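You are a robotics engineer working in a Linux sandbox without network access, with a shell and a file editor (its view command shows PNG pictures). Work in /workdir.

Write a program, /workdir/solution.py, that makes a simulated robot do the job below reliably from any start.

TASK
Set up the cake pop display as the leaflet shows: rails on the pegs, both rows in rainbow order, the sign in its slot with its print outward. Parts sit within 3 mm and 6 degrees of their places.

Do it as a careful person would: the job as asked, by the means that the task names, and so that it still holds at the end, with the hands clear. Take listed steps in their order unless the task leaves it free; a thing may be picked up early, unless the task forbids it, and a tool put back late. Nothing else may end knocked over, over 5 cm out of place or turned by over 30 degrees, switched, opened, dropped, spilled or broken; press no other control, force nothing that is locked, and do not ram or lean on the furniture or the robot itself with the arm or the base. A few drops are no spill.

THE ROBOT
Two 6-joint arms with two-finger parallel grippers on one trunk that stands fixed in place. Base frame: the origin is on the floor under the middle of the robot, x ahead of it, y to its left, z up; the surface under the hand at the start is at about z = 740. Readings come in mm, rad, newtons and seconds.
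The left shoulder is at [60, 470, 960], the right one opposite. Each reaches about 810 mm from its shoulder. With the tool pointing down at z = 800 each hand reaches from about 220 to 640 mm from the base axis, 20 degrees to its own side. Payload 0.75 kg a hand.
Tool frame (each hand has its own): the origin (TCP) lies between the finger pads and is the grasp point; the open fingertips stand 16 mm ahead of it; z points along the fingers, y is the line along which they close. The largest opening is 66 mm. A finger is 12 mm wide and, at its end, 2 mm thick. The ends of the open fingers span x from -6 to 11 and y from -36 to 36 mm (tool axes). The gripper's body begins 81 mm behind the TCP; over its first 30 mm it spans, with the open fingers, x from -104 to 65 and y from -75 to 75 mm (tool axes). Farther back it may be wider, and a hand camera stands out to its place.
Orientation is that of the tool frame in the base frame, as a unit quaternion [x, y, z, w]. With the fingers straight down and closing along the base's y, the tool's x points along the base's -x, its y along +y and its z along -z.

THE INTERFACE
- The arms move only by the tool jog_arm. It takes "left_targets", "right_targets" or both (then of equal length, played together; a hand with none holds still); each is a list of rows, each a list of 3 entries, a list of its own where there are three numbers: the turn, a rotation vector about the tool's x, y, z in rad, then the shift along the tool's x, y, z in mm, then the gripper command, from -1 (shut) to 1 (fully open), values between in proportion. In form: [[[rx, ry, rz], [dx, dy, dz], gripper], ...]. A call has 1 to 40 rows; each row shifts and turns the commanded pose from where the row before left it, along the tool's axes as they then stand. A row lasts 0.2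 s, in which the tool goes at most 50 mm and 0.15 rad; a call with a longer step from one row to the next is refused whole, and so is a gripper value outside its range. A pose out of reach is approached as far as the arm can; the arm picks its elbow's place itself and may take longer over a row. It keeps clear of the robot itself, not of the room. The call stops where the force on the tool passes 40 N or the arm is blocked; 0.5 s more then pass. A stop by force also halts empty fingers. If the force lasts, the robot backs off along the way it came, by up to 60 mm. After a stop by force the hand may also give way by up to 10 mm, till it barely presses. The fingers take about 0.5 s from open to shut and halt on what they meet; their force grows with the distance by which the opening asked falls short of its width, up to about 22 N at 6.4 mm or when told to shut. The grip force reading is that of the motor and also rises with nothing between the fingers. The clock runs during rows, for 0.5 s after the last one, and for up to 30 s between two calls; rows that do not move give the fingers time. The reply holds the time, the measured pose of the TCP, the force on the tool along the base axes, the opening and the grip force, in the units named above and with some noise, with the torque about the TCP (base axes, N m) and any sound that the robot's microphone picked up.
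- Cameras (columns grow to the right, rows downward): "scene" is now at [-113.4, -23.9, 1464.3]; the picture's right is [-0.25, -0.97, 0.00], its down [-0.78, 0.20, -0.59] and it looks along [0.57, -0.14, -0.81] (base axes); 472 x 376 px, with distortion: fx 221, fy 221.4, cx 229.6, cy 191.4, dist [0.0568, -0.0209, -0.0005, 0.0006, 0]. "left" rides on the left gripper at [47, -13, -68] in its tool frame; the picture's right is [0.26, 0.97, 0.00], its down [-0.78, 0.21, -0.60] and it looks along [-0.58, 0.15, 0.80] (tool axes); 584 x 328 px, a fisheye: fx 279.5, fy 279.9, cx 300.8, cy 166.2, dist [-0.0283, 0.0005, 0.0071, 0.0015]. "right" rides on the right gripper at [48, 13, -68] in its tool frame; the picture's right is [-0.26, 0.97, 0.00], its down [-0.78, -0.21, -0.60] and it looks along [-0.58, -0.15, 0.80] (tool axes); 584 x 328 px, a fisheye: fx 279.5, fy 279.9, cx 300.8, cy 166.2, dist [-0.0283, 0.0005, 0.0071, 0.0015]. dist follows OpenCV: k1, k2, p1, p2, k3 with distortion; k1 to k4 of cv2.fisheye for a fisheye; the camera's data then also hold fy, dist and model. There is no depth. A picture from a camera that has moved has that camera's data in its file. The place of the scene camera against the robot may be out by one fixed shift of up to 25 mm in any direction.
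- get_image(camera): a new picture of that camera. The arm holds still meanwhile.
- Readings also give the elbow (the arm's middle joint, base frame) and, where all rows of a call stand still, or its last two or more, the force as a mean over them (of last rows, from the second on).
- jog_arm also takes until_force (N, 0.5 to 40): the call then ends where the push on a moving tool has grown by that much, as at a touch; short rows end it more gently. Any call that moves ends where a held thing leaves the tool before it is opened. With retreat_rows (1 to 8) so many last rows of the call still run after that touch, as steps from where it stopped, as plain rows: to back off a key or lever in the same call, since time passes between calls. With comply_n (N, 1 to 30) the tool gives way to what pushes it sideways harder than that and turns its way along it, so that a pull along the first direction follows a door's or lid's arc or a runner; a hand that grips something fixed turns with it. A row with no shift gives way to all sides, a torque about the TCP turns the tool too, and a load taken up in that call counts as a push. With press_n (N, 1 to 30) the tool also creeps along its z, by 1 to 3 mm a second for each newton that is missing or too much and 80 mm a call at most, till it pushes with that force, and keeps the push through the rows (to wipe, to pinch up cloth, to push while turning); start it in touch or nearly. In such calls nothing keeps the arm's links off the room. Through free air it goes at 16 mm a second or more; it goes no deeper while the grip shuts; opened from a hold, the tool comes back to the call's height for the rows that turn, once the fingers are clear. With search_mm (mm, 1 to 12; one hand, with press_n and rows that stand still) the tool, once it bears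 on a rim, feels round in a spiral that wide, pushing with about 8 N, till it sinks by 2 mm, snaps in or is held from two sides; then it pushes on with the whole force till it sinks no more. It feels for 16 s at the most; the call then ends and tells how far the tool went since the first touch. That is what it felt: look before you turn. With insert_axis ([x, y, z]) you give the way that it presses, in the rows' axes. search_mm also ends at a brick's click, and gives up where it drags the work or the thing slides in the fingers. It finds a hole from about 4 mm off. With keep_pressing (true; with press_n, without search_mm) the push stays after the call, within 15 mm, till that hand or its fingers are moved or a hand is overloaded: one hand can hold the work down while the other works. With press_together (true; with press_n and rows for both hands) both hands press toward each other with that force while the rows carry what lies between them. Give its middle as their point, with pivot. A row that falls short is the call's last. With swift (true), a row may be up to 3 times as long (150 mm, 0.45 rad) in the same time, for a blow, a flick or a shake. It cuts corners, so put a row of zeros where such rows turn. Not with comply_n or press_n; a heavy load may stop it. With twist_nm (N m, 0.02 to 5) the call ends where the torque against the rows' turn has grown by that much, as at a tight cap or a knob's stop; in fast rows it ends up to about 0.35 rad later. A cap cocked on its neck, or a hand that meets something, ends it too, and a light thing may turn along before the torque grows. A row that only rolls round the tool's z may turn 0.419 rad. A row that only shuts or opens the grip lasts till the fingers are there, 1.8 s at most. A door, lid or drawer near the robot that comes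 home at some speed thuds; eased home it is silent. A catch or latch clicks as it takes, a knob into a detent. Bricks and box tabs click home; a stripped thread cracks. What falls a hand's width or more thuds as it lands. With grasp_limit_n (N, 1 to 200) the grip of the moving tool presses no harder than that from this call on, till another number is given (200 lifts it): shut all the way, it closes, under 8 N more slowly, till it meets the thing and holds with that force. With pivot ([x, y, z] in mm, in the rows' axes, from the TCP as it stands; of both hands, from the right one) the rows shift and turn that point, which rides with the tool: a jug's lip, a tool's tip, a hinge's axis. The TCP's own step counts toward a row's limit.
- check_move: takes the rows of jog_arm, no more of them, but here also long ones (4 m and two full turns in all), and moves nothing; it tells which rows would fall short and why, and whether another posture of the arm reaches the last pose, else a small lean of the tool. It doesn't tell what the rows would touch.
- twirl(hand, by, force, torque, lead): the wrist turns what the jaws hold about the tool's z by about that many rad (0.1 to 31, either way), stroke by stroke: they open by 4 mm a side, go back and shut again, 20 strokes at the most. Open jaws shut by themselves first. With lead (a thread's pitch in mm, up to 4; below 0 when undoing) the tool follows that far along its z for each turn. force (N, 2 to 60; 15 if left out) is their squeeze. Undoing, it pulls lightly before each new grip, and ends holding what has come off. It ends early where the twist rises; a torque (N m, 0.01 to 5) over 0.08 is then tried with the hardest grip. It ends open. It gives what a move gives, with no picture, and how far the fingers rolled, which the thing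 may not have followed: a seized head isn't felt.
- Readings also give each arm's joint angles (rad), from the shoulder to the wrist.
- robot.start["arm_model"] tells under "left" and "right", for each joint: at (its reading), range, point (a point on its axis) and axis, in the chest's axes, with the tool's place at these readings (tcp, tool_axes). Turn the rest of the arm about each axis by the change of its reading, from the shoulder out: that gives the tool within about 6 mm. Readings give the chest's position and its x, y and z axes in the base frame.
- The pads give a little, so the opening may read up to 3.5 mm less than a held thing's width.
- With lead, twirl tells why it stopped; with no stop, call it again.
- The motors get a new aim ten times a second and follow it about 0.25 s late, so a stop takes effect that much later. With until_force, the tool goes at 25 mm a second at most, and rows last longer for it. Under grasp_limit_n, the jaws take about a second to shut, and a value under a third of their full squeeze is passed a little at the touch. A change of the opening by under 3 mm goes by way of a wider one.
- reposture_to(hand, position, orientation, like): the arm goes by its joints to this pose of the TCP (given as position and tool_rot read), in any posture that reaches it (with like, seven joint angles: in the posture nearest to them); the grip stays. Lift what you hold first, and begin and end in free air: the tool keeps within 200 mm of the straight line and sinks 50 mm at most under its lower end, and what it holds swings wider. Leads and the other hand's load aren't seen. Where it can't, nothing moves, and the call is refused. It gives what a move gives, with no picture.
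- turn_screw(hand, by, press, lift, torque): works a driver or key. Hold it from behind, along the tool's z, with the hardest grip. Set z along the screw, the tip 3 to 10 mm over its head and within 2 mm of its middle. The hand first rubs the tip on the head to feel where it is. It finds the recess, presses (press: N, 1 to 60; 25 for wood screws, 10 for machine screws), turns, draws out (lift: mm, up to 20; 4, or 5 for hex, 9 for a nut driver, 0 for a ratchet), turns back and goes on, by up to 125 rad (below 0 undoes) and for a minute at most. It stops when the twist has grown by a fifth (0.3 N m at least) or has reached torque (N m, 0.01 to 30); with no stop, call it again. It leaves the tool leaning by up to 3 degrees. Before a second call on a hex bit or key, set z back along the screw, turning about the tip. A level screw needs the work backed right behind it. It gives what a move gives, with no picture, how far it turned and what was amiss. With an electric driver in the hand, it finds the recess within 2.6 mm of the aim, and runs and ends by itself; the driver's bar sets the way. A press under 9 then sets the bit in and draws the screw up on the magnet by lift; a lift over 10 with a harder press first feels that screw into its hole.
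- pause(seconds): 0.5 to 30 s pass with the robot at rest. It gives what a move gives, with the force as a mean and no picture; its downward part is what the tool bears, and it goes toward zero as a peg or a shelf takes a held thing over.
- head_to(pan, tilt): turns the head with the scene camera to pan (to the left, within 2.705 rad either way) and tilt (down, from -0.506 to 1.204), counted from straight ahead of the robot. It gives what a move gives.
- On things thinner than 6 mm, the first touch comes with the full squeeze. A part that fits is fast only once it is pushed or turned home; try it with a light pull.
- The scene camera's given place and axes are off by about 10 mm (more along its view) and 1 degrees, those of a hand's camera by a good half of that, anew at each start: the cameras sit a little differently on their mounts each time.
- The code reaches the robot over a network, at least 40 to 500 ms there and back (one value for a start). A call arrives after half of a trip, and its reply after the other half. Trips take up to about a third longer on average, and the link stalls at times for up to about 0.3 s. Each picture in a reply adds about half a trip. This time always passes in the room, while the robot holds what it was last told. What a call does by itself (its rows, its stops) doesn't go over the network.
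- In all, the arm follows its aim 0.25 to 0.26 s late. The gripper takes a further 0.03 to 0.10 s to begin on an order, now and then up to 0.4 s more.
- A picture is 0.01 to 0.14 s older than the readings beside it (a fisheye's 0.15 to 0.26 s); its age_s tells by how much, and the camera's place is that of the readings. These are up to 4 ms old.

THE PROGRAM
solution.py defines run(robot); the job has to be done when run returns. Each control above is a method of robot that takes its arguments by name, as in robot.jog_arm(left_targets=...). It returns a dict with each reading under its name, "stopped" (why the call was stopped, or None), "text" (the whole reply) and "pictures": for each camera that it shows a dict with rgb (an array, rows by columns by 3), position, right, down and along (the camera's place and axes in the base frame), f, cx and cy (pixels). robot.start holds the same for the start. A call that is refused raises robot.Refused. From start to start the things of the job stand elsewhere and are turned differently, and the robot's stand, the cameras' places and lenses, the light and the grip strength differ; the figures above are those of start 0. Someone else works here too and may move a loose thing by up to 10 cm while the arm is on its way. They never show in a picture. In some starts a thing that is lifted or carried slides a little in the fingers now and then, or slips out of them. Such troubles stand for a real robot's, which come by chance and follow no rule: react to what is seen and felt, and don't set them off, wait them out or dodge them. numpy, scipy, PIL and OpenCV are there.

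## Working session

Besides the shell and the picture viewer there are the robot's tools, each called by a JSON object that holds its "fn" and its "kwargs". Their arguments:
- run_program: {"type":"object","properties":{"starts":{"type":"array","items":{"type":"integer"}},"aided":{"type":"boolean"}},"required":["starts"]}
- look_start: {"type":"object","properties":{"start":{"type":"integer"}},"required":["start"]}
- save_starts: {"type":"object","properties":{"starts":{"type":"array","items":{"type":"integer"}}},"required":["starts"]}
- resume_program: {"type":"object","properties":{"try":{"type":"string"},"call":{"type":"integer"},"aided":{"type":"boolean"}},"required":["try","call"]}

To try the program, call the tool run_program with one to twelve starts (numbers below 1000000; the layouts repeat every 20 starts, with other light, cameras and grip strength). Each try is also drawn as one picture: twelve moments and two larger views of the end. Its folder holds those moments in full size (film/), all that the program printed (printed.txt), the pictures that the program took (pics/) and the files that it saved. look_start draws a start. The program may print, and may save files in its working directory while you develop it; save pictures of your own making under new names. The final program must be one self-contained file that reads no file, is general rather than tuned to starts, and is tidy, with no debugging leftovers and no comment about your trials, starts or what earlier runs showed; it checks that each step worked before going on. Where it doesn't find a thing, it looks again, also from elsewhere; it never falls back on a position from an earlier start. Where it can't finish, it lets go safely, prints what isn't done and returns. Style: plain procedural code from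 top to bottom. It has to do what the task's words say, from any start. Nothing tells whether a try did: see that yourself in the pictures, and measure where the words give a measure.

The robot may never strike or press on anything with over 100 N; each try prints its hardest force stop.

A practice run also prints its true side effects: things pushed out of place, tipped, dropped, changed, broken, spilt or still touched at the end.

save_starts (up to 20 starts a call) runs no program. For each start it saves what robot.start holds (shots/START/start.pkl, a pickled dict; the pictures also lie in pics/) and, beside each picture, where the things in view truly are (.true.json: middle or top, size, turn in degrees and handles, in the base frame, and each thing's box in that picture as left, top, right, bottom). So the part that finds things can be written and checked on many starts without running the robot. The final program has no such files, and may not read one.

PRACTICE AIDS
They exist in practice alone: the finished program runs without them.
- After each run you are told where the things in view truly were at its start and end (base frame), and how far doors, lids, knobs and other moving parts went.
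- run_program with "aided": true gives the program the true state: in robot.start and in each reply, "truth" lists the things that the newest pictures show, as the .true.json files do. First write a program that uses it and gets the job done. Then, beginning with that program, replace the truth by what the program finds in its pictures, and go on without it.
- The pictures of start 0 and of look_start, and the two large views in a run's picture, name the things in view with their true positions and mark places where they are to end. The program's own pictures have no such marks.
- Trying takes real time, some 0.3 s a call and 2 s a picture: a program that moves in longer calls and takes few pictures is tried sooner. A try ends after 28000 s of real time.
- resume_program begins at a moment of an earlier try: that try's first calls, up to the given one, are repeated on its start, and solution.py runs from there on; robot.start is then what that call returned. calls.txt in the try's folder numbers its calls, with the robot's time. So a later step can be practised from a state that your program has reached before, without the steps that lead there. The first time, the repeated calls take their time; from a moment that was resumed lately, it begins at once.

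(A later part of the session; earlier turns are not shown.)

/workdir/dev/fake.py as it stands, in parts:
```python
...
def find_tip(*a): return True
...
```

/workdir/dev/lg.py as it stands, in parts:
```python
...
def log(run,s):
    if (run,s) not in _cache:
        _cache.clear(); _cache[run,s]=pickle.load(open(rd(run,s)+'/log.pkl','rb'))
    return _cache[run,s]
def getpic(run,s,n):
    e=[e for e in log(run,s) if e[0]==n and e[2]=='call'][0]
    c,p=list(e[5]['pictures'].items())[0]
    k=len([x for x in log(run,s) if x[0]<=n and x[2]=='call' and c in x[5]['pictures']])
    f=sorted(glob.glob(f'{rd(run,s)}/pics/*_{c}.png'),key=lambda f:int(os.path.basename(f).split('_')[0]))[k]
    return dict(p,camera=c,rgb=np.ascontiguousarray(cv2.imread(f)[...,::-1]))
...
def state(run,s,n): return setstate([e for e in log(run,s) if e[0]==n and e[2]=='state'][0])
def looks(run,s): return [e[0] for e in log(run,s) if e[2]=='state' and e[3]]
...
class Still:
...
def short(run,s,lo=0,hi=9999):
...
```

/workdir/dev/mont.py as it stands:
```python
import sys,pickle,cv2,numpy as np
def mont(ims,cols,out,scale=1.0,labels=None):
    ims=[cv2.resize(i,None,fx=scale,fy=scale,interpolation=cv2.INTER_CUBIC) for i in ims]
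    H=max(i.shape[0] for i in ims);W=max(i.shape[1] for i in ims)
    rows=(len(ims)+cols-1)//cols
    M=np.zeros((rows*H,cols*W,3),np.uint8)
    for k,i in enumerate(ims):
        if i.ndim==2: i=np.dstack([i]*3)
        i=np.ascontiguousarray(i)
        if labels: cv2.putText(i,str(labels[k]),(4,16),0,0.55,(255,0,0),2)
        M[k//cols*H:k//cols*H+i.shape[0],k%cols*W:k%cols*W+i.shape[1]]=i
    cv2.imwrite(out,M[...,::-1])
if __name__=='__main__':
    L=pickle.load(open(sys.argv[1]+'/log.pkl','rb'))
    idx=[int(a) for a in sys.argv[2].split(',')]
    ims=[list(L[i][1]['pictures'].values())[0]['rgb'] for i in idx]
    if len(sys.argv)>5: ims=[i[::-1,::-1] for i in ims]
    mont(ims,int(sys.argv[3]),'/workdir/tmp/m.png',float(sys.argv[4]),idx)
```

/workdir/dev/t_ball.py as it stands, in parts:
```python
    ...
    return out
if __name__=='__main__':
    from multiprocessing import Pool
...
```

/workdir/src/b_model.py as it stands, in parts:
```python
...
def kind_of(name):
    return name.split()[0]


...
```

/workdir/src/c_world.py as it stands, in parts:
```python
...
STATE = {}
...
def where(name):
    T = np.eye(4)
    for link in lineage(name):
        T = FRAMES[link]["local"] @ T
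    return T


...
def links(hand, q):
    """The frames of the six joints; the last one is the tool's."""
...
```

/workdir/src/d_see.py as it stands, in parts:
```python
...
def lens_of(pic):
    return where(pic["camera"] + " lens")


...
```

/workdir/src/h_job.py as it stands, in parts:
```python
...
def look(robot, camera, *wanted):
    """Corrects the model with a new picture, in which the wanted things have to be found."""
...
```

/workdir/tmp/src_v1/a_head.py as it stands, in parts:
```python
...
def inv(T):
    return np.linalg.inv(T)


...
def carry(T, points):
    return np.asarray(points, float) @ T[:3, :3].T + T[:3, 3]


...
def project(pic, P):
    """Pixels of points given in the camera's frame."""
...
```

```bash
cd /workdir; cat src/f_plan.py src/g_move.py; cat dev/lg.py dev/devlog.py dev/build.py dev/ed.py
```

```text
# ---------------------------------------------------------------- planning

LOWEST = np.array([-2.5, -1.0, 0.3, -2.3, 0.2, -2.8])
HIGHEST = np.array([2.5, 1.39, 2.6, 2.3, 2.15, 2.8])
DOWN = spin(1, np.pi)
STAND_OFF = 42
PAD = (3, 0, 10)

# For each kind of part: the openings to take it and to let it go, the least gap round the hand, its width,
# the squeeze, the height from which its place is checked, how deep it sits, how far it goes in at first,
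# its pose in its seat when it is let go, the points that must fit and its equivalent turns.
# The sign is let go early and leaning back, which keeps the gripper's body off the front row.
HANDLING = {
    "rail": {"take": (54, 44, 37, 32), "leave": 42, "gap": -5, "width": 28, "force": 200,
             "over": 55, "depth": 16, "bite": 7.5, "release": pose((0, 0, 1)),
             "keys": [(0, PEG_Y, 0), (0, -PEG_Y, 0)], "turns": np.radians([0, 180])},
    "pop": {"take": (52, 42), "leave": 40, "gap": 0.5, "width": 28, "force": 8,
            "over": 80, "depth": 19.5, "bite": 7.5, "release": pose((0, 0, 1.5)),
            "keys": [(0, 0, 0)], "turns": np.radians(np.arange(0, 360, 10))},
    "sign": {"take": (34, 18), "leave": 12, "gap": -12, "width": 6, "force": 200,
             "over": 35, "depth": 12.5, "bite": 4, "release": pose((0, 0, 8.5), (0, -0.11, 0)),
             "keys": [(0, 55, 0), (0, -55, 0)], "turns": np.zeros(1)},
}


def other_hand(hand):
    return HANDS[hand == HANDS[0]]


def held_by(hand):
    return [name for name in THINGS if FRAMES[name]["parent"] == hand]


def grips_for(name):
    """Poses of the tool in a part's frame from which it can hold the part and see it."""
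    if kind_of(name) == "pop":
        return np.array([pose((0, 0, BALL_HEIGHT)) @ DOWN @ spin(0, side) @ spin(1, -0.14) @ pose((-3, 0, -8.5))
                         for side in np.radians([0, 12, -12, 22, -22, 31, -31, 39, -39, 46, -46])])
    if kind_of(name) == "rail":
        return np.array([pose((0, 0, z)) @ spin(2, np.pi / 2) @ DOWN @ spin(1, -lean) @ pose((-3, 0, -12))
                         for z in (11, 19) for lean in np.radians(np.arange(5, 61, 5))])
    return np.array([pose((0, y, 37.5)) @ spin(2, turn) @ DOWN @ spin(1, -lean) @ pose((-3, 0, -12))
                     for y in (0, 42, -42) for turn in (np.pi / 2, -np.pi / 2) for lean in np.radians([0, 4, 8, 13, 18])])


def hand_spheres(hand, opening):
    """Spheres (x, y, z, radius) in the tool's frame that stand for the gripper."""
    slices = [(14, 1, 2.5, (0, 6)), (6, 3, 3.5, (-2, 3, 7)), (-3, 5.5, 4.5, (-4, 2, 8)), (-13, 8, 6, (-6, 1, 8)),
              (-25, 11, 8, (-9, 0, 9)), (-40, 15, 11, (-14, 2, 17)), (-60, 16, 13, (-16, 2, 20))]
    spheres = [(x, side * (opening / 2 + y), z, r) for z, y, r, xs in slices for x in xs for side in (1, -1)]
    spheres += [(x, y, -89, 16) for x in (-14, 14) for y in range(-63, 64, 18)]
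    spheres += [(x, y, -103, 24) for x in (-50, -82) for y in (-13, 13)]
    spheres += [(55, -13 if hand == "left" else 13, -79, 14), (40, 0, -108, 20), (0, 0, -145, 45), (0, 0, -200, 50)]
    return np.array(spheres, float)


def load_spheres(name):
    """The same for a part in the hand."""
    if kind_of(name) == "pop":
        spheres = [(0, 0, z, 4) for z in range(2, 75, 9)] + [(0, 0, BALL_HEIGHT, BALL_RADIUS)]
    elif kind_of(name) == "rail":
        spheres = [(0, y, 12.5, 16) for y in range(-144, 145, 16)]
    else:
        spheres = [(0, y, z, 7) for y in range(-50, 51, 10) for z in (5, 37)]
    spheres = np.array(spheres, float)
    return np.c_[carry(FRAMES[name]["local"], spheres[:, :3]), spheres[:, 3]]


def clearances(hand, tools, spheres, ignored):
    """For each tool pose, the gap between the spheres and each solid of the room."""
    points = np.einsum("nij,mj->nmi", tools[:, :3, :3], spheres[:, :3]) + tools[:, None, :3, 3]
    over_board = carry(inv(where("board")), points)
    gaps = [215 + 0.27 * over_board[..., 2] - over_board[..., 0], over_board[..., 2]]  # the leaflet, the table
    for name in THINGS[1:] + [other_hand(hand), other_hand(hand) + " arm"]:
        if name in ignored:
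            continue
        P, shape = carry(inv(where(name)), points), FRAMES[name]["shape"]
        for corners, _ in shape.get("boxes", ()):
            gaps.append(np.linalg.norm(P - np.clip(P, corners.min(0), corners.max(0)), axis=2))
        for a, b, r, _ in shape.get("rods", ()):
            axis = np.subtract(b, a)
            along = np.clip((P - a) @ axis / (axis @ axis + 1e-9), 0, 1)
            gaps.append(np.linalg.norm(P - a - along[..., None] * axis, axis=2) - r)
    return (np.array(gaps) - spheres[:, 3]).min(2).T


def strain(hand, q):
    """A cost for nearing the joints' limits; infinite beyond them."""
    q = q - ARMS[hand]["errors"][0]
    margin = np.minimum(q - LOWEST, HIGHEST - q) / (0.3, 0.15, 0.45, 0.5, 0.25, 0.5)
    cost = 3 * np.square(np.maximum(1 - margin, 0)).sum(-1) + 0.03 * np.square(q[..., 5])
    return np.where(margin.min(-1) < 0, np.inf, cost)


def crowding(gap):
    return 3 * np.square(np.maximum(1 - gap / 14, 0))


def grip_costs(hand, name, at, grips, opening):
    """The cost of holding a part at a pose, by grip and by equivalent turn."""
    handling = HANDLING[kind_of(name)]
    tools = at @ spin(2, handling["turns"]) @ grips[:, None]
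    ways = np.array([tools, tools @ pose((0, 0, -STAND_OFF)), shifted(tools, (0, 0, handling["depth"] + 15))])
    costs = strain(hand, joints_for(hand, ways)).max(0)
    able = np.isfinite(costs)
    if able.any():
        near = np.vstack([tools[able], tools[able] @ pose((0, 0, -18))])
        gaps = clearances(hand, near, hand_spheres(hand, opening), [name, other_hand(hand), other_hand(hand) + " arm"])
        gaps = np.minimum(*np.split(gaps, 2))
        costs[able] += np.where(gaps.min(1) < handling["gap"], np.inf, crowding(gaps).sum(1))
    return costs


def plan_grip(name, goal):
    """The hand, its pose on the part and its opening that suit both the part's place and its goal, or None."""
    handling, grips = HANDLING[kind_of(name)], grips_for(name)
    awkward = 2 * grips[:, 2, 2] + abs(grips @ np.r_[PAD, 1]) @ (0, 0.04, 0.2, 0)
    awkward += 12 * abs(grips[:, 1, 2]) * (name == "sign")
    best = (np.inf, None)
    for hand in HANDS:
        leaving = grip_costs(hand, name, goal @ handling["release"], grips, handling["leave"]).min(1) + awkward
        for opening in handling["take"]:
            costs = grip_costs(hand, name, where(name), grips, opening) + leaving[:, None]
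            costs += crowding((opening - handling["width"]) / 2)
            grip, turn = np.unravel_index(costs.argmin(), costs.shape)
            if costs.min() < best[0]:
                best = (costs.min(), (hand, spin(2, handling["turns"][turn]) @ grips[grip], opening))
                STATE["plan"] = (hand, grip, turn, opening, round(costs.min() - awkward.min(), 1))  #DEV
    return best[1]


def shift_joints(hand, q, point, shift):
    """Joint angles that shift a point of the tool (in its frame) while the wrist stays as it is."""
    q, goal = q.copy(), carry(links(hand, q)[5], point) + shift
    for _ in range(4):
        at = carry(links(hand, q)[5], point)
        q[:3] += np.linalg.solve(joint_effects(hand, q, at)[1][:3].T, goal - at)
        q[2] = max(q[2], LOWEST[2] - 0.1)
    return q


def let_down(hand, q, point, height):
    """Joint angles that take a point of the tool to a height by the shoulder alone."""
    q = q.copy()
    for _ in range(2):
        at = carry(links(hand, q)[5], point)
        q[1] += (height - at[2]) / joint_effects(hand, q, at)[1][1, 2]
    return q


def plan_travel(hand, goal):
    """A clear way to some joint angles: up, across and down, no higher than it has to be."""
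    start, held = true_joints(hand), held_by(hand)
    spheres = np.vstack([hand_spheres(hand, max(ARMS[hand]["opening"], ARMS[hand]["gap"]))]
                        + [load_spheres(name) for name in held])
    point = FRAMES[held[0]]["local"][:3, 3] if held else np.zeros(3)
    rises = (0, 35, 70, 110, 150, 200, 260)
    ups, downs = ([shift_joints(hand, q, point, (0, 0, rise)) for rise in rises] for q in (start, goal))
    best = (-np.inf, None)
    for i, j in sorted(itertools.product(range(len(rises)), repeat=2), key=lambda ij: sum(ij) + 0.1 * max(ij)):
        path = np.array(ups[:i + 1] + downs[j::-1])
        fine = np.vstack([np.linspace(a, b, int(abs(b - a).max() / 0.06) + 3) for a, b in zip(path, path[1:])])
        tools = links(hand, fine)[5]
        gaps = clearances(hand, tools, spheres, held)
        needed = [gaps[end] - 3 + 0.15 * np.linalg.norm(tools[:, :3, 3] - tools[end, :3, 3], axis=1, keepdims=True)
                  for end in (0, -1)]
        spare = (gaps - np.minimum(np.minimum(*needed), 20)).min()
        if spare > best[0] + 1 or spare >= 0:
            best = (spare, path[1:])
            STATE["travel"] = (rises[i], rises[j], round(spare))  #DEV
        if spare >= 0:
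            break
    if best[0] < -14:
        raise RuntimeError(f"no clear way for the {hand} hand")
    return best[1]


def plan_lookout(hand, goal):
    """Joint angles from which a free hand's camera watches the other hand set a part down."""
    side = 1 if hand == "left" else -1
    target = carry(goal, (0, 0, 10))
    tools = []
    for distance, bearing, slope in itertools.product((230, 260, 300, 350), (0.2, 0.4, 0.6), (0.75, 0.62)):
        facing = pose(target) @ spin(2, -side * bearing) @ spin(1, slope)
        tools.append(facing @ pose((-distance, 0, 0)) @ spin(1, np.pi / 2 + 0.3) @ pose((-47, 0, 68)))
    tools = np.array(tools)
    q = joints_for(hand, tools)
    able = np.isfinite(strain(hand, q)) & (clearances(hand, tools, hand_spheres(hand, 66), []).min(1) > 30)
    return q[able.argmax()] if able.any() else None


# ---------------------------------------------------------------- moving

SAG = np.array([0, 0.014, 0, 0, 0.001, 0])
STILL = np.array([0.0007, 0.0015, 0.002, 0.002, 0.002, 0.002])


def send(robot, hand, aims, **options):
    """Sends joint aims, one a row."""
    arm = ARMS[hand]
    for first in range(0, len(aims), 40):
        part = np.vstack([arm["aim"], aims[first:first + 40]])
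        tools = links(hand, part)[5]
        rows = [[turn_of(step).tolist(), step[:3, 3].tolist(), arm["opening"] / 33 - 1]
                for step in inv(tools[:-1]) @ tools[1:]]
        reply = robot.jog_arm(**{hand + "_targets": rows}, **options)
        arm["aim"] = part[-1]
        take_readings(reply)
        if reply["stopped"]:
            arm["aim"] = arm["q"] + lead_for(hand, arm["q"], np.zeros(6))
            raise RuntimeError(f"the {hand} arm stopped: {reply['stopped']}")


def paced(hand, aims, pace):
    """Cuts a line of joint aims into rows that start and end gently."""
    tools = links(hand, aims)[5]
    steps = inv(tools[:-1]) @ tools[1:]
    sizes = np.maximum(np.linalg.norm(steps[:, :3, 3], axis=1) / 47,
                       Rotation.from_matrix(steps[:, :3, :3]).magnitude() / 0.14)
    along = np.r_[0, np.cumsum(sizes + 1e-9)]
    for count in itertools.count(1):
        k = np.arange(count)
        rows = np.minimum(np.minimum(0.45 * (k + 1), 0.08 * 2.2 ** np.minimum(k[::-1], 5)), pace)
        if rows.sum() >= along[-1]:
            break
    marks = np.cumsum(rows) * along[-1] / rows.sum()
    return np.column_stack([np.interp(marks, along, column) for column in aims.T])


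def lead_for(hand, q, way):
    """How far the aim has to lead joints that go this way. The shoulder's load grows with the reach."""
    lead = way * ARMS[hand]["friction"] - SAG
    lead[1] += (0.01 * way[1] - 0.026) * (reach_to(hand, links(hand, q)[5]) / 600 - 1)
    return lead


def drive(robot, hand, path, pace=1.0, in_air=True):
    """Follows true joint angles. What is missed in free air corrects the next aims."""
    arm = ARMS[hand]
    path = np.vstack([arm["q"], path - arm["errors"].sum(0)])
    aims = [arm["aim"]]
    for a, b in zip(path, path[1:]):
        way = np.sign(b - a) * (abs(b - a) > STILL)
        aims += list(np.linspace(a + lead_for(hand, a, way), b + lead_for(hand, b, way), 16))
    send(robot, hand, paced(hand, np.array(aims), pace))
    note("drive", hand, path[0], path[-1], arm["q"], arm["aim"], way, in_air, SAG, arm["friction"])  #DEV
    if in_air:
        miss = np.clip(arm["q"] - path[-1], -0.03, 0.03)
        arm["aim"] = arm["aim"] + 0.35 * miss
        arm["friction"] = np.clip(arm["friction"] - 0.06 * way * miss, 0.6 * FRICTION, 2 * FRICTION)


def glide(robot, hand, goal, pace=0.4, in_air=True):
    """A short straight move of the tool."""
    start = where(hand)
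    step = inv(start) @ goal
    path = joints_for(hand, np.array([start @ pose(part * step[:3, 3], part * turn_of(step)) for part in (0.5, 1)]))
    if path[:, 2].min() - ARMS[hand]["errors"][0, 2] < 0.15:
        raise RuntimeError(f"out of the {hand} hand's reach")
    drive(robot, hand, path, pace, in_air)


def nudge(robot, hand, point, shift, in_air=True):
    """A fine shift of a point on the tool. The wrist, whose joints stick and jump, is left alone."""
    drive(robot, hand, shift_joints(hand, true_joints(hand), point, shift), 0.4, in_air)


def travel(robot, hand, goal):
    if abs(goal - true_joints(hand)).max() > 0.06:
        drive(robot, hand, plan_travel(hand, goal))


def set_opening(robot, hand, opening, **options):
    ARMS[hand]["opening"] = opening
    send(robot, hand, np.array([ARMS[hand]["aim"]] * 2), **options)


def park(robot, hand):
    """Takes a hand to its side of the board, from where its camera sees the whole job."""
    side = 1 if hand == "left" else -1
    if not held_by(hand):
        ARMS[hand]["opening"] = 66
    goal = np.array([-0.85 * side, -0.35, 1.9, 0, 1.25, 0]) + ARMS[hand]["errors"].sum(0)
    if THINGS:
        travel(robot, hand, goal)
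    else:
        drive(robot, hand, goal)
exec(open('/workdir/dev/v.py').read())
def note(*a): pass
def snapshot(*a): pass
def rd(run,s): return glob.glob(f'/workdir/runs/{run:03d}_*start{s}')[0]
_cache={}
def log(run,s):
    if (run,s) not in _cache:
        _cache.clear(); _cache[run,s]=pickle.load(open(rd(run,s)+'/log.pkl','rb'))
    return _cache[run,s]
def getpic(run,s,n):
    e=[e for e in log(run,s) if e[0]==n and e[2]=='call'][0]
    c,p=list(e[5]['pictures'].items())[0]
    k=len([x for x in log(run,s) if x[0]<=n and x[2]=='call' and c in x[5]['pictures']])
    f=sorted(glob.glob(f'{rd(run,s)}/pics/*_{c}.png'),key=lambda f:int(os.path.basename(f).split('_')[0]))[k]
    return dict(p,camera=c,rgb=np.ascontiguousarray(cv2.imread(f)[...,::-1]))
def setstate(e):
    for store in (FRAMES, THINGS, ARMS, STATE): store.clear()
    e=copy.deepcopy(e)
    FRAMES.update(e[5]);THINGS.extend(e[6]);ARMS.update(e[7]);STATE.update(e[8]);STATE['cov']=STATE['cov'].astype(float)
    for n in THINGS: FRAMES[n]['shape']=pop_shape(n.split()[1]) if kind_of(n)=='pop' else SHAPES[kind_of(n)]
    return e[3],e[4]
def state(run,s,n): return setstate([e for e in log(run,s) if e[0]==n and e[2]=='state'][0])
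def looks(run,s): return [e[0] for e in log(run,s) if e[2]=='state' and e[3]]
def show(run,s,kinds=None,lo=0,hi=9999,skip=('state','call','start','drive')):
    for e in log(run,s):
        if lo<=e[0]<=hi and (e[2] in kinds if kinds else e[2] not in skip):
            print(e[0],e[1],*[str(x).replace('np.float64','').replace('np.int64','').replace('\n','') for x in (e[2:5] if e[2]=='look' else e[2:])])
class Still:
    def __init__(s,p): s.p=p
    def get_image(s,camera): return {'pictures':{camera:s.p}}
def relook(run,s,n,sc=1.2):
    c,w=state(run,s,n);p=getpic(run,s,n)
    try: sh=look(Still(p),c,*w)
    except RuntimeError as e: print(n,e)
    return overlay(p,sc)
def view(items,cols=2,sc=1.2):
    mont([relook(*i,sc) for i in items],cols,'/workdir/tmp/m.png',1,[str(i) for i in items])
def brief(run,s,lo=0,hi=9999):
    out=''
    f=lambda a:','.join('%.1f'%x for x in np.ravel(a))
    for e in log(run,s):
        if not lo<=e[0]<=hi: continue
        k=e[2]
        if k=='bring': out+=f'\n#{e[0]} t{e[1]:.0f} {e[3]}->{e[4]} {e[5][1]:.0f} {e[6][0]} g{e[6][1]}/{e[6][3]}:'
        elif k=='look' and e[4]: out+=' '+'/'.join('%d'%(100*v) for v in e[4].values())
        elif k=='grip miss': out+=f' G({f(e[3])})'
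        elif k=='gap': out+=f' gap{e[3]}'
        elif k=='line': out+=f' L({f(e[4])}'+(f'|{f(e[5])}' if abs(e[5]).max() else '')+f'|{e[6]*1000:.0f})'
        elif k in('bite','down','seated','lean','free'): out+=f' #{e[0]}{k}({f(e[3])})'
        elif k not in ('state','call','start','drive','look'): out+=f' [#{e[0]} {k} '+' '.join(str(x).replace('np.float64','') for x in e[3:])+']'
    print(s,out)
def short(run,s,lo=0,hi=9999):
    out='';n={'G':0,'L':0}
    f=lambda a:','.join('%.1f'%x for x in np.ravel(a))
    for e in log(run,s):
        if not lo<=e[0]<=hi: continue
        k=e[2]
        if k=='bring': out+=f'\n#{e[0]} t{e[1]:.0f} {e[3]} {e[6][0][0]}{e[6][1]}:'
        elif k=='look' and e[4]: out+=' %d'%(100*min(e[4].values()))
        elif k=='drive': out+='.'
        elif k=='gap': out+=f' gap{e[3]}'
        elif k in('bite','seated','slid','seek','free'): out+=f' #{e[0]}{k[:3]}({f(e[3])})'
        elif k=='missing': out+=f' M#{e[0]}'
        elif k=='trouble': out+=f' [#{e[0]} {e[3]}]'
        elif k=='lost': out+=f' lost{e[3]}'
        elif k=='survey': out+=f' S{e[3]}'
    print(s,out)
def truths(run,s):
    for e in log(run,s):
        if e[2]=='call' and e[3]=='get_image' or e[2]=='call' and 'truth' in e[5]:
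            t=e[5].get('truth') or []
            yield e[0],(t['things'] if isinstance(t,dict) else t)
def crop(run,s,n,name=None,sc=2.4,half=(80,70),z=40,both=False):
    c,w=state(run,s,n);name=name or (w[0] if w else held_by(c)[0]);p=getpic(run,s,n)
    try: sh=look(Still(p),c,*w)
    except RuntimeError as e: print(n,e)
    uv=project(p,carry(inv(where(c+' lens'))@where(name),(0,0,z)))
    f=lambda im:np.ascontiguousarray(cv2.getRectSubPix(im,(int(2*half[0]*sc),int(2*half[1]*sc)),tuple(map(float,uv*sc)))[::-1,::-1])
    a=f(overlay(p,sc,flip=False))
    return np.hstack([a,f(cv2.resize(p['rgb'],None,fx=sc,fy=sc,interpolation=cv2.INTER_CUBIC))]) if both else a
def crops(items,cols=4,**k):
    mont([crop(*i,**k) for i in items],cols,'/workdir/tmp/m.png',1,[str(i) for i in items])
def calls(run,s,lo,hi):
    for e in log(run,s):
        if e[2]=='call' and e[3]=='jog_arm' and lo<=e[0]<=hi:
            h='left' if 'left_targets' in e[4] else 'right'
            print(e[0],e[1],h,e[4][h+'_targets'],*[e[5][h+k] for k in ('_position','_finger_gap','_force')],np.array(e[5][h+'_joint angles'])[JOINTS])


# ---- development wrapper
import pickle as _pickle, copy as _copy, time as _time, traceback as _tb
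_LOG = []
_C = {"n": 0, "t": 0.0}
def note(*a):
    _LOG.append((_C["n"], _C["t"]) + _copy.deepcopy(a))
def snapshot(camera, wanted):
    note("state", camera, wanted, {k: dict(v) for k, v in FRAMES.items()}, list(THINGS), {k: dict(v) for k, v in ARMS.items()},
         {k: (v.astype(np.float32) if k == "cov" else v) for k, v in STATE.items() if k not in ("shown",)})
class _Robot:
    def __init__(self, robot):
        self._r = robot; self.start = robot.start; self.Refused = robot.Refused
    def __getattr__(self, name):
        def call(**kw):
            if _C["t"] > _C.get("limit", 1000): raise KeyboardInterrupt("time limit")
            r = getattr(self._r, name)(**kw)
            _C["n"] += 1; _C["t"] = r.get("t", _C["t"])
            slim = {k: v for k, v in r.items() if k not in ("pictures", "text")}
            if r.get("stopped"): slim["text"] = r["text"]
            slim["pictures"] = {c: {k: v for k, v in p.items() if k != "rgb"} for c, p in r.get("pictures", {}).items()}
            note("call", name, {k: (len(v) if k.endswith("targets") else v) for k, v in kw.items()}, slim, _time.process_time(), _time.time())
            return r
        return call
_run = run
def run(robot):
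    note("start", {k: v for k, v in robot.start.items()})
    try:
        (globals().get("dev_run") or _run)(_Robot(robot))
    except BaseException:
        print(_tb.format_exc()[-700:])
    finally:
        snapshot(None, ())
        _pickle.dump(_LOG, open("log.pkl", "wb"))
        print("t", _C["t"], "calls", _C["n"], "cpu", round(_time.process_time()))
import sys,glob
src=''.join(open(f).read() for f in sorted(glob.glob('/workdir/src/*.py')))
if sys.argv[1:]==['final']:
    src=''.join(l for l in src.splitlines(True) if not l.rstrip().endswith('#DEV'))
else:
    src+=open('/workdir/dev/devlog.py').read()
    for f in sys.argv[1:]: src+='\n'+open(f).read()
open('/workdir/solution.py','w').write(src)
compile(src,'solution.py','exec');print(len(src.splitlines()),'lines')
def sub(f,a,b):
    f='/workdir/'+f; s=open(f).read(); assert s.count(a)==1,(s.count(a),a); open(f,'w').write(s.replace(a,b))
def func(f,name,new):
    f='/workdir/'+f; s=open(f).read(); a=s.index('def '+name+'('); b=s.find('\n\n\n',a)
    open(f,'w').write(s[:a]+new.strip('\n')+(s[b:] if b>0 else '\n'))
```

```bash
cd /workdir/dev; cat v.py; cat t_tip.py; cat > /tmp/a.py <<'E'
exec(open('lg.py').read())
short(12,40); short(12,42)
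E
python /tmp/a.py
```

```text
import sys,pickle,json,os,time,glob,copy
os.environ['OPENBLAS_NUM_THREADS']='1'
for f in sorted(glob.glob('/workdir/src/*.py')): exec(compile(open(f).read(),f,'exec'))
from mont import mont
np.set_printoptions(precision=2,suppress=True,linewidth=200)
def load(run,s=None):
    return pickle.load(open(glob.glob(f'/workdir/runs/{run:03d}_*'+('' if s is None else f'start{s}'))[0]+'/log.pkl','rb'))
def pic_of(e): return list(e[1]['pictures'].values())[0]
def shot(s): return pickle.load(open(f'/workdir/shots/{s}/start.pkl','rb'))
def rpose(r,h):
    T=pose(r[h+'_position']);T[:3,:3]=Rotation.from_quat(r[h+'_tool_rot']).as_matrix();return T
def reset():
    FRAMES.clear();ARMS.clear();STATE.clear();STATE['cov']=np.zeros((0,0))
def overlay(pic,s=2,shown=None,flip=True):
    im=cv2.resize(pic['rgb'],None,fx=s,fy=s,interpolation=cv2.INTER_CUBIC)
    uv,h=(shown or STATE['shown'])[:2]
    for u,k in zip(uv,h): cv2.circle(im,tuple(np.round(((u+.5)*s-.5)*16).astype(int).tolist()),16,(0,255,0) if k else (255,0,0),-1,cv2.LINE_8,4)
    return np.ascontiguousarray(im[::-1,::-1]) if flip and pic['model']=='fisheye' else im
def dim_terms(cam,names,Dd,keys,rebuild,prior):
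    """normal equations for dimensions after marginalising the state"""
    from scipy.spatial import cKDTree
    _,hits,e,J,change,moved=STATE['shown']
    view=where(cam)
    P0=contours(solids(names,view))[0]
    correct(-change); Pb=contours(solids(names,where(cam)))[0]; correct(change)
    idx=cKDTree(Pb).query(e['P'])[1]
    G=[]
    for k in keys:
        Dd[k]+=1e-4;rebuild();P1=contours(solids(names,view))[0];Dd[k]-=1e-4
        G.append(np.einsum('ni,nij,nj->n',e['normal'],e['flow'],(P1-P0)[idx]*1e4))
    rebuild()
    G=np.array(G).T;H=np.einsum('ni,nik->nk',e['normal'],J);w=e['weight']
    y=e['found']+H@(moved-change)
    C=np.linalg.solve(np.eye(len(prior))+prior@(H.T*w)@H,prior)
    B=(G.T*w)@H
    return (G.T*w)@G-B@C@B.T,(G.T*w)@y-B@C@((H.T*w)@y)
def calib0(p,h,Tr,gap=66):
    reset()
    set_frame(h,None,Tr,np.zeros(6))
    set_frame(h+' cam',h,inv(Tr)@camera_pose(p),[.012,.012,.012,4,4,9])
    set_frame(h+' tips',h,np.eye(4),np.zeros(6),fingers(gap,FINGER_END))
    set_frame(h+' fingers',h,np.eye(4),np.zeros(6),fingers(gap,[(-20,-20,21,0,21)]+FINGER_HULL[1:]))
    align(p,h+' cam',[h+' tips'],[h+' fingers'])
    return FRAMES[h+' cam']['local']
def truth0(s): return json.load(open(f'/workdir/shots/{s%20}/pics/000_scene.true.json'))['things']
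def layout_T(s):
    A=np.array([x['centre'][:2] for x in truth0(1)]);B=np.array([x['centre'][:2] for x in truth0(s)])
    k=[0,1,2,9,10,11,12,13,14,15];A=A[k];B=B[k]
    a=A-A.mean(0);b=B-B.mean(0);th=np.arctan2((a[:,0]*b[:,1]-a[:,1]*b[:,0]).sum(),(a*b).sum())
    return pose([*B.mean(0),0],[0,0,th])@pose([*-A.mean(0),0])
exec(open('lg.py').read())
ims=[];T=[]
for run,s in eval(sys.argv[1]):
    for n in looks(run,s):
        c,w=state(run,s,n)
        if len(w)!=2 or 'pop' not in w[0]: continue
        if where(w[0])[2,3]-where(w[1])[2,3]>60: continue
        p=getpic(run,s,n);unsettle(w[0],.01,1);sh=align(p,THINGS,screens_for(c))
        ok=find_tip(p,w[0],where(w[1])[2,3]+25);t=STATE['tip']
        uv=t[5].mean(0);sc=2.5
        im=cv2.resize(cv2.getRectSubPix(p['rgb'],(44,44),tuple(map(float,uv))),None,fx=sc,fy=sc,interpolation=cv2.INTER_CUBIC)
        for u in t[5]: cv2.circle(im,tuple(np.round(((u-uv+22)*sc-.5)*16).astype(int).tolist()),10,(0,255,0) if ok else (255,0,0),-1,8,4)
        cv2.putText(im,'%d/%d %d'%(s,n,100*sh[w[0]]),(1,10),0,.38,(0,0,160));cv2.putText(im,'%d %d %d d%.1f'%(100*t[0],100*t[3],100*t[2],np.hypot(*t[4][:2])),(1,106),0,.38,(0,0,160))
        T.append((sh[w[0]],sh[w[1]],t[0],t[3]))
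        if not ok or np.hypot(*t[4][:2])>2.5 or t[3]<.06 or min(T[-1][:2])<.55: ims.append(im)
mont(ims,15,'../tmp/m.png',1)
print(np.percentile(T,[0,3,10,50],axis=0))Traceback (most recent call last):
  File "/tmp/a.py", line 1, in <module>
    exec(open('lg.py').read())
    ~~~~^^^^^^^^^^^^^^^^^^^^^^
  File "<string>", line 1, in <module>
  File "<string>", line 4, in <module>
ModuleNotFoundError: No module named 'mont'
```

```bash
cd /workdir/dev; cat > a.py <<'E'
exec(open('lg.py').read())
short(12,40); short(12,42)
E
python a.py
```

```text
40 ..
#6 t6 rail 2 r2:. 89.. 72 gap27.3... 70. 71... 66. 61 #27bit(0.7,1.0,6.5,1.1,1.0,5.3). 67. 74 #32sea(0.2,-0.1,-0.2,0.0,-0.1,-0.6)
#32 t36 rail 1 r7:.. 82.. 57 gap27.6... 83. 73.. 73.... 72. 77 #59bit(0.0,0.3,3.6,0.4,0.3,6.3). 76. 95 #64sea(-0.4,-0.0,-0.7,-0.3,-0.0,-0.7)
#64 t69 pop yellow 2 r5:.. 75.. 86. 84 gap28.0.. 88. 85... 84.. 85. 84 #87bit(0.7,0.9,8.3). 84. #92fre(3.5,1.0,-1.1). 87 #94sea(-0.0,-0.0,-1.9)
#94 t105 pop green 1 r3:. 87.. 93 gap28.3.. 79. 85. 83. 89 #109bit(0.3,0.1,4.9). 88.... #117fre(5.2,-4.1,-1.0). #122fre(-3.1,-5.5,-1.9). #127fre(-1.6,-4.4,-2.7). 75 #129sea(0.0,0.1,1.6)
#129 t147 pop blue 2 r3:. 86... 84 gap27.6.. 81. 93.. 92. 70 #146bit(0.5,0.0,8.8). 86.. #152fre(3.7,4.2,-2.1). #157fre(1.7,4.4,-1.8). 78 #159sea(-0.0,-0.1,-0.9)
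#159 t179 pop purple 1 r1:. 73.. 86 gap28.7.. 89. 89.. 91.. 89. 87 #178bit(0.5,0.3,7.9). 85...... #188fre(-0.8,-3.9,-2.7). 80 #190sea(-0.0,0.0,1.7)
#190 t212 pop orange 1 l6:.. 79.. 83 gap28.0.. 87. 86. 87. 86 #206bit(0.6,-0.2,6.6). 85... #213fre(3.9,0.0,0.0). 85 #215sea(-0.0,0.0,-1.5)
#215 t242 pop red 2 l4:. 79... 80. 82 gap28.3.. 80. 85.. 84.... 83. 83 #239bit(0.7,-0.2,8.1). 82. #244fre(1.5,5.3,-1.4). 83 #246sea(-0.0,-0.0,1.6)
#246 t273 pop purple 2 l4:. 86.. 74 gap28.3.. 84. 83. 85. 88 #261bit(0.6,-0.4,5.9). 83. #266fre(3.9,-0.4,-1.5). 73 #268sea(-0.0,-0.0,-3.4)
#268 t299 pop purple 2 r5:.. 83... 90. 80 gap28.0.. 82. 87... 85. 79 #289bit(0.4,0.7,7.3). 75.. #295fre(1.5,2.8,-1.4). 91 #297sea(0.0,-0.0,-2.9)
#297 t333 pop red 1 r7:. 87.. 91 gap28.3.. 83. 82... 85. 84 #314bit(0.8,0.6,7.0). 81.... #322fre(2.9,-2.7,-0.7). #327fre(1.1,-1.9,-0.3). 92 #329sea(-0.0,-0.0,1.2)
#329 t369 pop orange 2 r5:. 76.. 81 gap27.6.. 80. 82. 80 #342see(-13.0). 78.... 79. 78 #351bit(0.6,0.8,5.8). 85...... #361fre(0.1,-4.0,-1.9). 93 #363sea(-0.0,0.1,-1.9)
#363 t408 pop blue 1 l10:.. 78.. 76 gap28.7.. 90. 89.. 83. 82 #380bit(0.8,-0.8,3.6). 77.. #386fre(-0.2,-3.1,-2.4). 85 #388sea(0.0,0.0,-2.0)
#388 t439 pop green 2 l8:. 81.. 88 gap28.3.. 89. 79..... 75. 75. 75.... 72. 71 #416bit(0.5,-0.3,4.6). 76. #421fre(-2.4,-1.8,-1.3). 63 #423sea(-0.1,-0.0,1.2)
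#423 t478 pop yellow 1 l6:. 77.. 89 gap28.3.. 82. 87. 85. 87 #438bit(-0.5,1.2,6.2). 88. 87 #442bit(4.5,-19.5,3.9). 90. 90. 87 #448bit(-0.3,-2.7,6.6). 90. 91... 87. 86 #458bit(0.7,0.5,6.2). 84..... #467fre(-5.3,14.8,14.5) [#470 the left arm stopped: stopped in row 2 (left hand): the held thing left the tool; the commanded pose is now the measured one] [#470 pop yellow 1 has left the fingers]. S[] lost[]
42 ..
#6 t6 rail 2 r2:. M#8 6 [#8 rail 2 not seen where expected]. S['rail 2'] lost[]
#12 t16 rail 2 r14:. 87. 86. 82 gap27.3... 56. 71. 68. 62 #32bit(0.8,0.6,4.5,0.2,0.6,5.1). 70. 75 #37sea(0.2,0.1,-0.3,0.1,0.1,-0.7)
#37 t41 rail 1 r7:.. 91.. 86 gap27.6... 71. 76. 74. 74 #57bit(0.1,0.7,6.9,0.6,0.7,5.6). 75. 92 #62sea(0.0,0.0,-0.4,-0.2,0.0,-0.6)
#62 t67 pop yellow 1 r5:.. 78.. 81 gap28.3.. 89. 82. 88.. 85... 84. 86 #85bit(-0.2,0.2,7.4). 87 #89fre(0.0,3.1,-3.1). 90 #91sea(0.1,-0.0,-1.5)
#91 t102 pop green 2 r5:. 93.. 93. 93 gap28.3.. 88. 84. 93. 87 #108bit(-0.4,-0.4,8.9). 85.. #114fre(1.4,3.8,-3.1). 74 #116sea(-0.1,0.0,1.0)
#116 t132 pop blue 1 r3:. 83.. 70 gap27.6.. 85. 92... 92... 94. 95 #137bit(0.1,-0.0,6.7). 94. #142fre(1.3,4.5,-3.3). 74 #144sea(0.1,-0.0,-2.7)
#144 t161 pop purple 1 r1:. 64... 88 gap28.6.. 90. 89.... 90. 92.. 93. 92. 92. 91. 93. 86 #176bit(0.2,0.1,5.2). 83... #183fre(4.1,3.5,-2.1). #188fre(0.5,-3.3,-3.6). 78 #190sea(-0.1,0.0,2.3)
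#190 t204 pop orange 1 l6:.. 76.. 85 gap28.3.. 79. 76. 83. 79 #206bit(0.2,0.0,5.8). 81...... #216fre(3.7,-1.3,0.7). 76 #218sea(0.1,0.0,0.2)
#218 t237 pop red 2 l4:. 78... 69 gap27.6.. 85. 81. 83. 81. 81. 83. 78 #240bit(0.1,-0.5,6.5). 78. #245fre(4.7,1.6,-2.6). 78 #247sea(-0.1,0.1,2.0)
#247 t266 pop purple 2 l5:. 81.. 82 gap28.2.. 87. 82.. 83. 78 #263bit(-0.1,-0.4,8.2). 81. #268fre(1.6,-3.7,-3.1). 77 #270sea(0.0,0.0,-3.4)
#270 t294 pop purple 2 r4:.. 71.. 72 gap27.9.. 80. 90.. 84. 82. 85 #289bit(-0.4,-0.0,1.5). 85. 86. 88 #295bit(-0.4,-0.1,4.9). 88. #300fre(0.5,2.4,-3.4). 63 #302sea(-0.0,-0.0,0.8)
#302 t328 pop red 1 r7:. 81.. 86 gap28.3.. 90. 90..... 88. 91. 91... 90. 87. 77 #331bit(0.9,0.4,8.9). 84.... #339fre(-0.2,3.6,-3.1). 86 #341sea(-0.0,0.0,1.8)
#341 t369 pop orange 2 r5:. 75.. 88 gap27.8.. 77. 80... 78. 78 #358bit(0.4,-0.1,9.0). 75. #363fre(3.8,-2.8,0.4).. #369fre(3.9,-6.6,0.2).. #375fre(2.8,-6.3,-0.4). 93 #377sea(-0.1,0.1,-1.6)
#377 t412 pop blue 2 l10:.. 89.. 92 gap28.5.. 88. 83.... 81. 80. 77 #398bit(0.7,-0.7,6.3). 73.. #404fre(4.1,1.0,-0.9). 78 #406sea(-0.0,-0.0,-2.4)
#406 t446 pop green 1 l8:. 92.. 88. 85 gap28.2.. 88. 83.. 86... 84.. 88. 81 #431bit(-0.7,-0.6,0.3). 89. 84. 86.. 85.... 86. 85. 87 #449bit(0.3,0.1,6.4). 90. #454fre(1.2,-0.2,-0.5). 68 #456sea(0.0,0.0,-0.0)
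#456 t495 pop yellow 2 l6:. 87.. 91 gap27.7.. 79. 91..... 90. 88.. 91. 90 #480bit(-14.0,-16.6,1.9). 88... 87. 93. 91. 93. 88 #494bit(-14.3,-17.6,3.8). 93. 86 #498see(-13.0). 84 #500see(26.0). 85 [#502 the stick of pop yellow 2 can't be made out]... S[] lost[]. 83. 87.. 90. 85 #517bit(-0.5,0.2,4.6). 85.. #523fre(5.3,-4.0,-3.0)...... #533fre(3.3,-2.9,-0.6)...... #543fre(-1.5,-3.3,0.5). 90 #545sea(0.1,0.1,-2.6)
#545 t588 sign r0:.. 70.. 56 gap4.9... 73. 71. 70. 76 #565bit(2.0,-0.2,2.5,2.7,-0.2,1.9). 75...... 76. 75. 75 #582bit(-0.3,-1.0,-3.0,0.1,-1.0,-2.3). 75. 77... 76. 74 #596bit(-0.7,-1.0,-3.2,-0.5,-1.0,-1.9). 72. 75.. 76. 74. 76 #612bit(-2.0,-0.8,-2.4,-1.5,-0.8,-2.3) M#614 81 #614sli(-1.9,-0.5,12.1,-2.7,-0.5,13.6). 80 #616sea(-0.1,-0.2,0.5,-0.1,-0.2,1.0).. S[] lost[]
```

```bash
cd /workdir/dev; cat > t_tip.py <<'E'
exec(open('lg.py').read())
def tipcase(run,s,n):
    c,w=state(run,s,n)
    if len(w)!=2 or 'pop' not in w[0]: return None
    hold=[e for e in log(run,s) if e[2]=='bring' and e[0]<=n][-1][4]
    if where(w[0])[2,3]-where(hold)[2,3]>60: return None
    p=getpic(run,s,n)
    try: p=look(Still(p),c,w[0],'stand')
    except RuntimeError as e: print(run,s,n,e); return None
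    return p,w[0],where(hold)[2,3]+25
def tile(p,name,level,label,size=44,sc=2.5):
    uv=project(p,carry(inv(lens_of(p))@where(name),(0,0,max(0,level-where(name)[2,3]))))
    ok=find_tip(p,name,level);t=STATE['tip']
    im=cv2.resize(cv2.getRectSubPix(p['rgb'],(size,size),tuple(map(float,uv))),None,fx=sc,fy=sc,interpolation=cv2.INTER_CUBIC)
    for u in t[5]: cv2.circle(im,tuple(np.round(((u-uv+size/2)*sc-.5)*16).astype(int).tolist()),10,(0,255,0) if ok else (255,0,0),-1,8,4)
    im=np.ascontiguousarray(im[::-1,::-1])
    cv2.putText(im,label,(1,10),0,.38,(0,0,160));cv2.putText(im,'%d %d %d d%.1f'%(100*t[0],100*t[3],100*t[2],np.hypot(*t[4][:2])),(1,im.shape[0]-4),0,.38,(0,0,160))
    return ok,t,im
if __name__=='__main__':
    ims=[]
    for run,s,n in eval(sys.argv[1]):
        ims.append(tile(*tipcase(run,s,n),f'{s}/{n}',110,3)[2])
    mont(ims,4,'../tmp/m.png',1)
E
python t_tip.py "[(12,40,436),(12,40,438),(12,40,440),(12,40,442),(12,40,448),(12,40,458),(12,42,478),(12,42,480),(12,42,494),(12,42,498),(12,42,500),(12,42,502)]"
```

```text
(no output)
```

View /workdir/tmp/m.png

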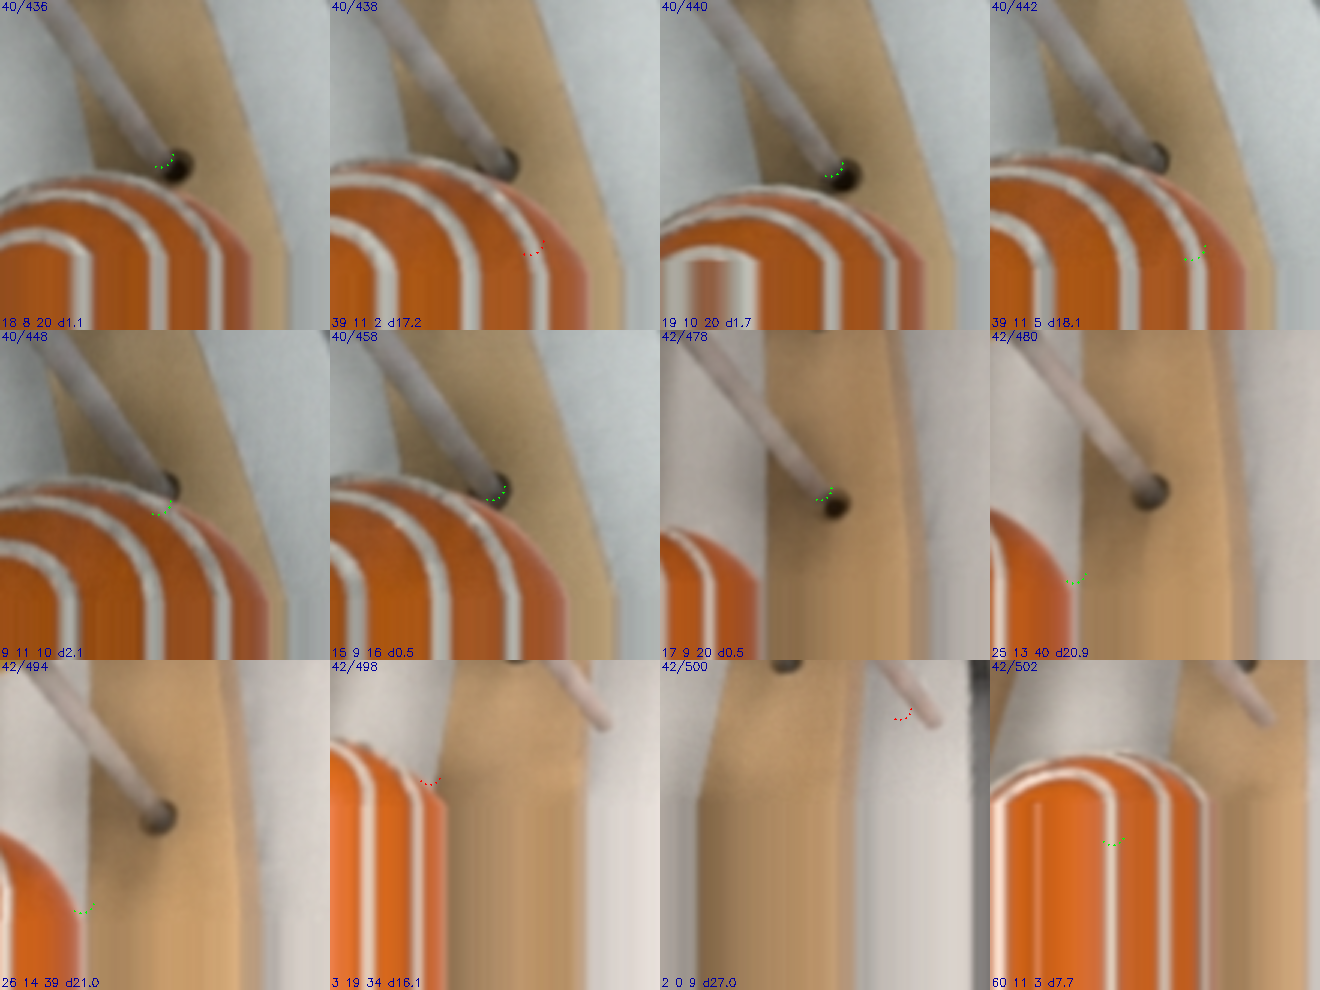

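```bash
cd /workdir/dev; cat > a.py <<'E'
exec(open('lg.py').read())
import re
R={'pop':[],'rail':[],'sign':[]}
for d in sorted(glob.glob('/workdir/runs/01[12]_*start*')):
    if not os.path.isdir(d): continue
    run,s=map(int,re.findall(r'(\d+)_.*start(\d+)',d)[0])
    L=log(run,s); state(run,s,looks(run,s)[0])
    for e in L:
        if e[2]=='bring': name=e[3]
        if e[2]=='drive': dr=e
        if e[2]=='line': ln=e
        if e[2]=='bite':
            z=[links(dr[3],q)[5][2,3] for q in dr[4:7]]
            R[kind_of(name)].append((run,s,e[0],ln[4][2],z[0]-z[1],z[0]-z[2],e[3][:,2].min(),e[3][:,2].max(),abs(e[3][:,:2]).max()))
        if e[2]=='slid': R['sign'][-1]+=(e[3][:,2].mean(),)
for k in R:
    print(k,len(R[k]))
    A=np.array([r[:9] for r in R[k]]);print(np.percentile(A[:,3:],[5,25,50,75,95],axis=0))
    for r in R[k]:
        if k=='sign' or r[6]<3.2 or r[8]>2.5: print(r[:3],np.array(r[3:]).round(1))
E
python a.py
```

```text
pop 257
[[ 3.18 10.74  8.48  3.56  3.56  0.2 ]
 [ 4.3  11.7  10.4   5.6   5.6   0.4 ]
 [ 5.   12.43 11.8   6.8   6.8   0.5 ]
 [ 5.6  13.13 12.9   7.8   7.8   0.7 ]
 [ 6.8  14.17 14.84  9.12  9.12  1.12]]
(11, 29, 83) [ 7.1 14.6 10.4  3.   3.   0.7]
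(11, 29, 231) [ 4.3 11.6  9.4  5.5  5.5  2.9]
(11, 33, 231) [ 4.4 11.8  6.7  2.1  2.1  1.2]
(11, 34, 220) [ 4.4 11.8  8.5 -1.6 -1.6  2.4]
(12, 40, 442) [ 3.6 11.  10.2  3.9  3.9 19.5]
(12, 40, 448) [ 5.2 12.7 11.8  6.6  6.6  2.7]
(12, 42, 289) [ 3.5 10.9  5.   1.5  1.5  0.4]
(12, 42, 431) [ 3.4 10.9  6.   0.3  0.3  0.7]
(12, 42, 480) [ 6.  13.6 12.2  1.9  1.9 16.6]
(12, 42, 494) [ 5.9 13.5 12.6  3.8  3.8 17.6]
(12, 47, 127) [ 2.9 10.4  6.  -0.3 -0.3  1.4]
(12, 50, 118) [ 4.6 12.  10.   2.6  2.6  0.1]
(12, 55, 130) [ 3.9 11.2  8.4  1.4  1.4  0.4]
(12, 55, 140) [ 4.5 11.8 10.6  2.3  2.3  0.1]
(12, 55, 405) [ 7.4 14.7 10.5  2.4  2.4  0.9]
(12, 55, 446) [ 5.8 13.2  8.1  2.6  2.6  0.1]
rail 45
[[ 2.82 10.3   6.78  2.62  3.1   0.3 ]
 [ 3.4  10.86  8.92  3.9   5.2   0.5 ]
 [ 4.5  11.96 10.1   4.8   6.4   0.8 ]
 [ 5.3  12.65 11.3   6.    7.1   1.1 ]
 [ 6.28 13.76 12.08  6.76  8.84  1.4 ]]
(11, 21, 55) [ 2.8 10.3  5.7  2.7  3.1  0.3]
(11, 21, 61) [ 6.1 13.5  8.9  2.6  2.8  0.6]
(11, 21, 76) [ 4.3 11.7  8.   3.   3.2  0.4]
(11, 26, 98) [ 4.7 12.1  6.2  1.1  2.3  1. ]
(11, 26, 127) [ 6.7 14.2 10.1  2.7  4.1  1.1]
(11, 33, 30) [ 5.3 12.8  8.9  2.6  4.1  0.6]
(12, 55, 30) [ 5.6 13.   9.1  3.1  5.2  1.4]
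(12, 55, 41) [ 4.  11.4  6.7  2.7  3.1  0.6]
sign 16
[[ 3.25  7.15  2.8  -3.05 -2.3   0.47]
 [ 4.3   8.37  3.65 -2.17 -1.92  1.  ]
 [ 4.85  8.85  4.6  -0.55  0.3   1.1 ]
 [ 5.7   9.83  5.9   0.    1.05  1.82]
 [ 6.2  10.17  7.77  1.92  2.35  2.48]]
(11, 21, 413) [ 6.5 10.5  7.6 -1.   1.6  1.9 10.6]
(11, 28, 386) [ 5.7  9.8  5.8 -0.5  0.5  0.5 10.5]
(11, 33, 421) [ 2.8  6.8  3.  -0.4  0.9  1.  11.8]
(11, 34, 391) [ 6.  10.   6.6 -0.   0.2  0.8 11.5]
(11, 38, 394) [ 4.8  8.9  5.9 -1.1  0.2  2.4]
(11, 38, 404) [ 5.7  9.8  3.9 -3.  -2.1  1.1]
(11, 38, 417) [ 4.3  8.4  2.8 -2.1 -2.   1.8 10.6]
(12, 26, 458) [ 4.7  8.7  4.6 -0.   0.4  1.1  9.9]
(12, 42, 565) [5.2 9.1 8.3 1.9 2.5 2.7]
(12, 42, 582) [ 5.6  9.5  3.8 -3.  -2.3  1. ]
(12, 42, 596) [ 6.1 10.   3.9 -3.2 -1.9  1. ]
(12, 42, 612) [ 4.9  8.8  2.8 -2.4 -2.3  2.  12.8]
(12, 44, 556) [ 3.4  7.3  3.2 -0.6  0.2  1.  12.1]
(12, 45, 631) [ 4.6  8.4  5.1 -0.2  1.2  1.1 13. ]
(12, 55, 579) [ 4.3  8.3  4.6  0.1  1.   1.1 11.8]
(12, 59, 448) [ 3.8  7.8  5.9  2.   2.3  0.4 12. ]
```

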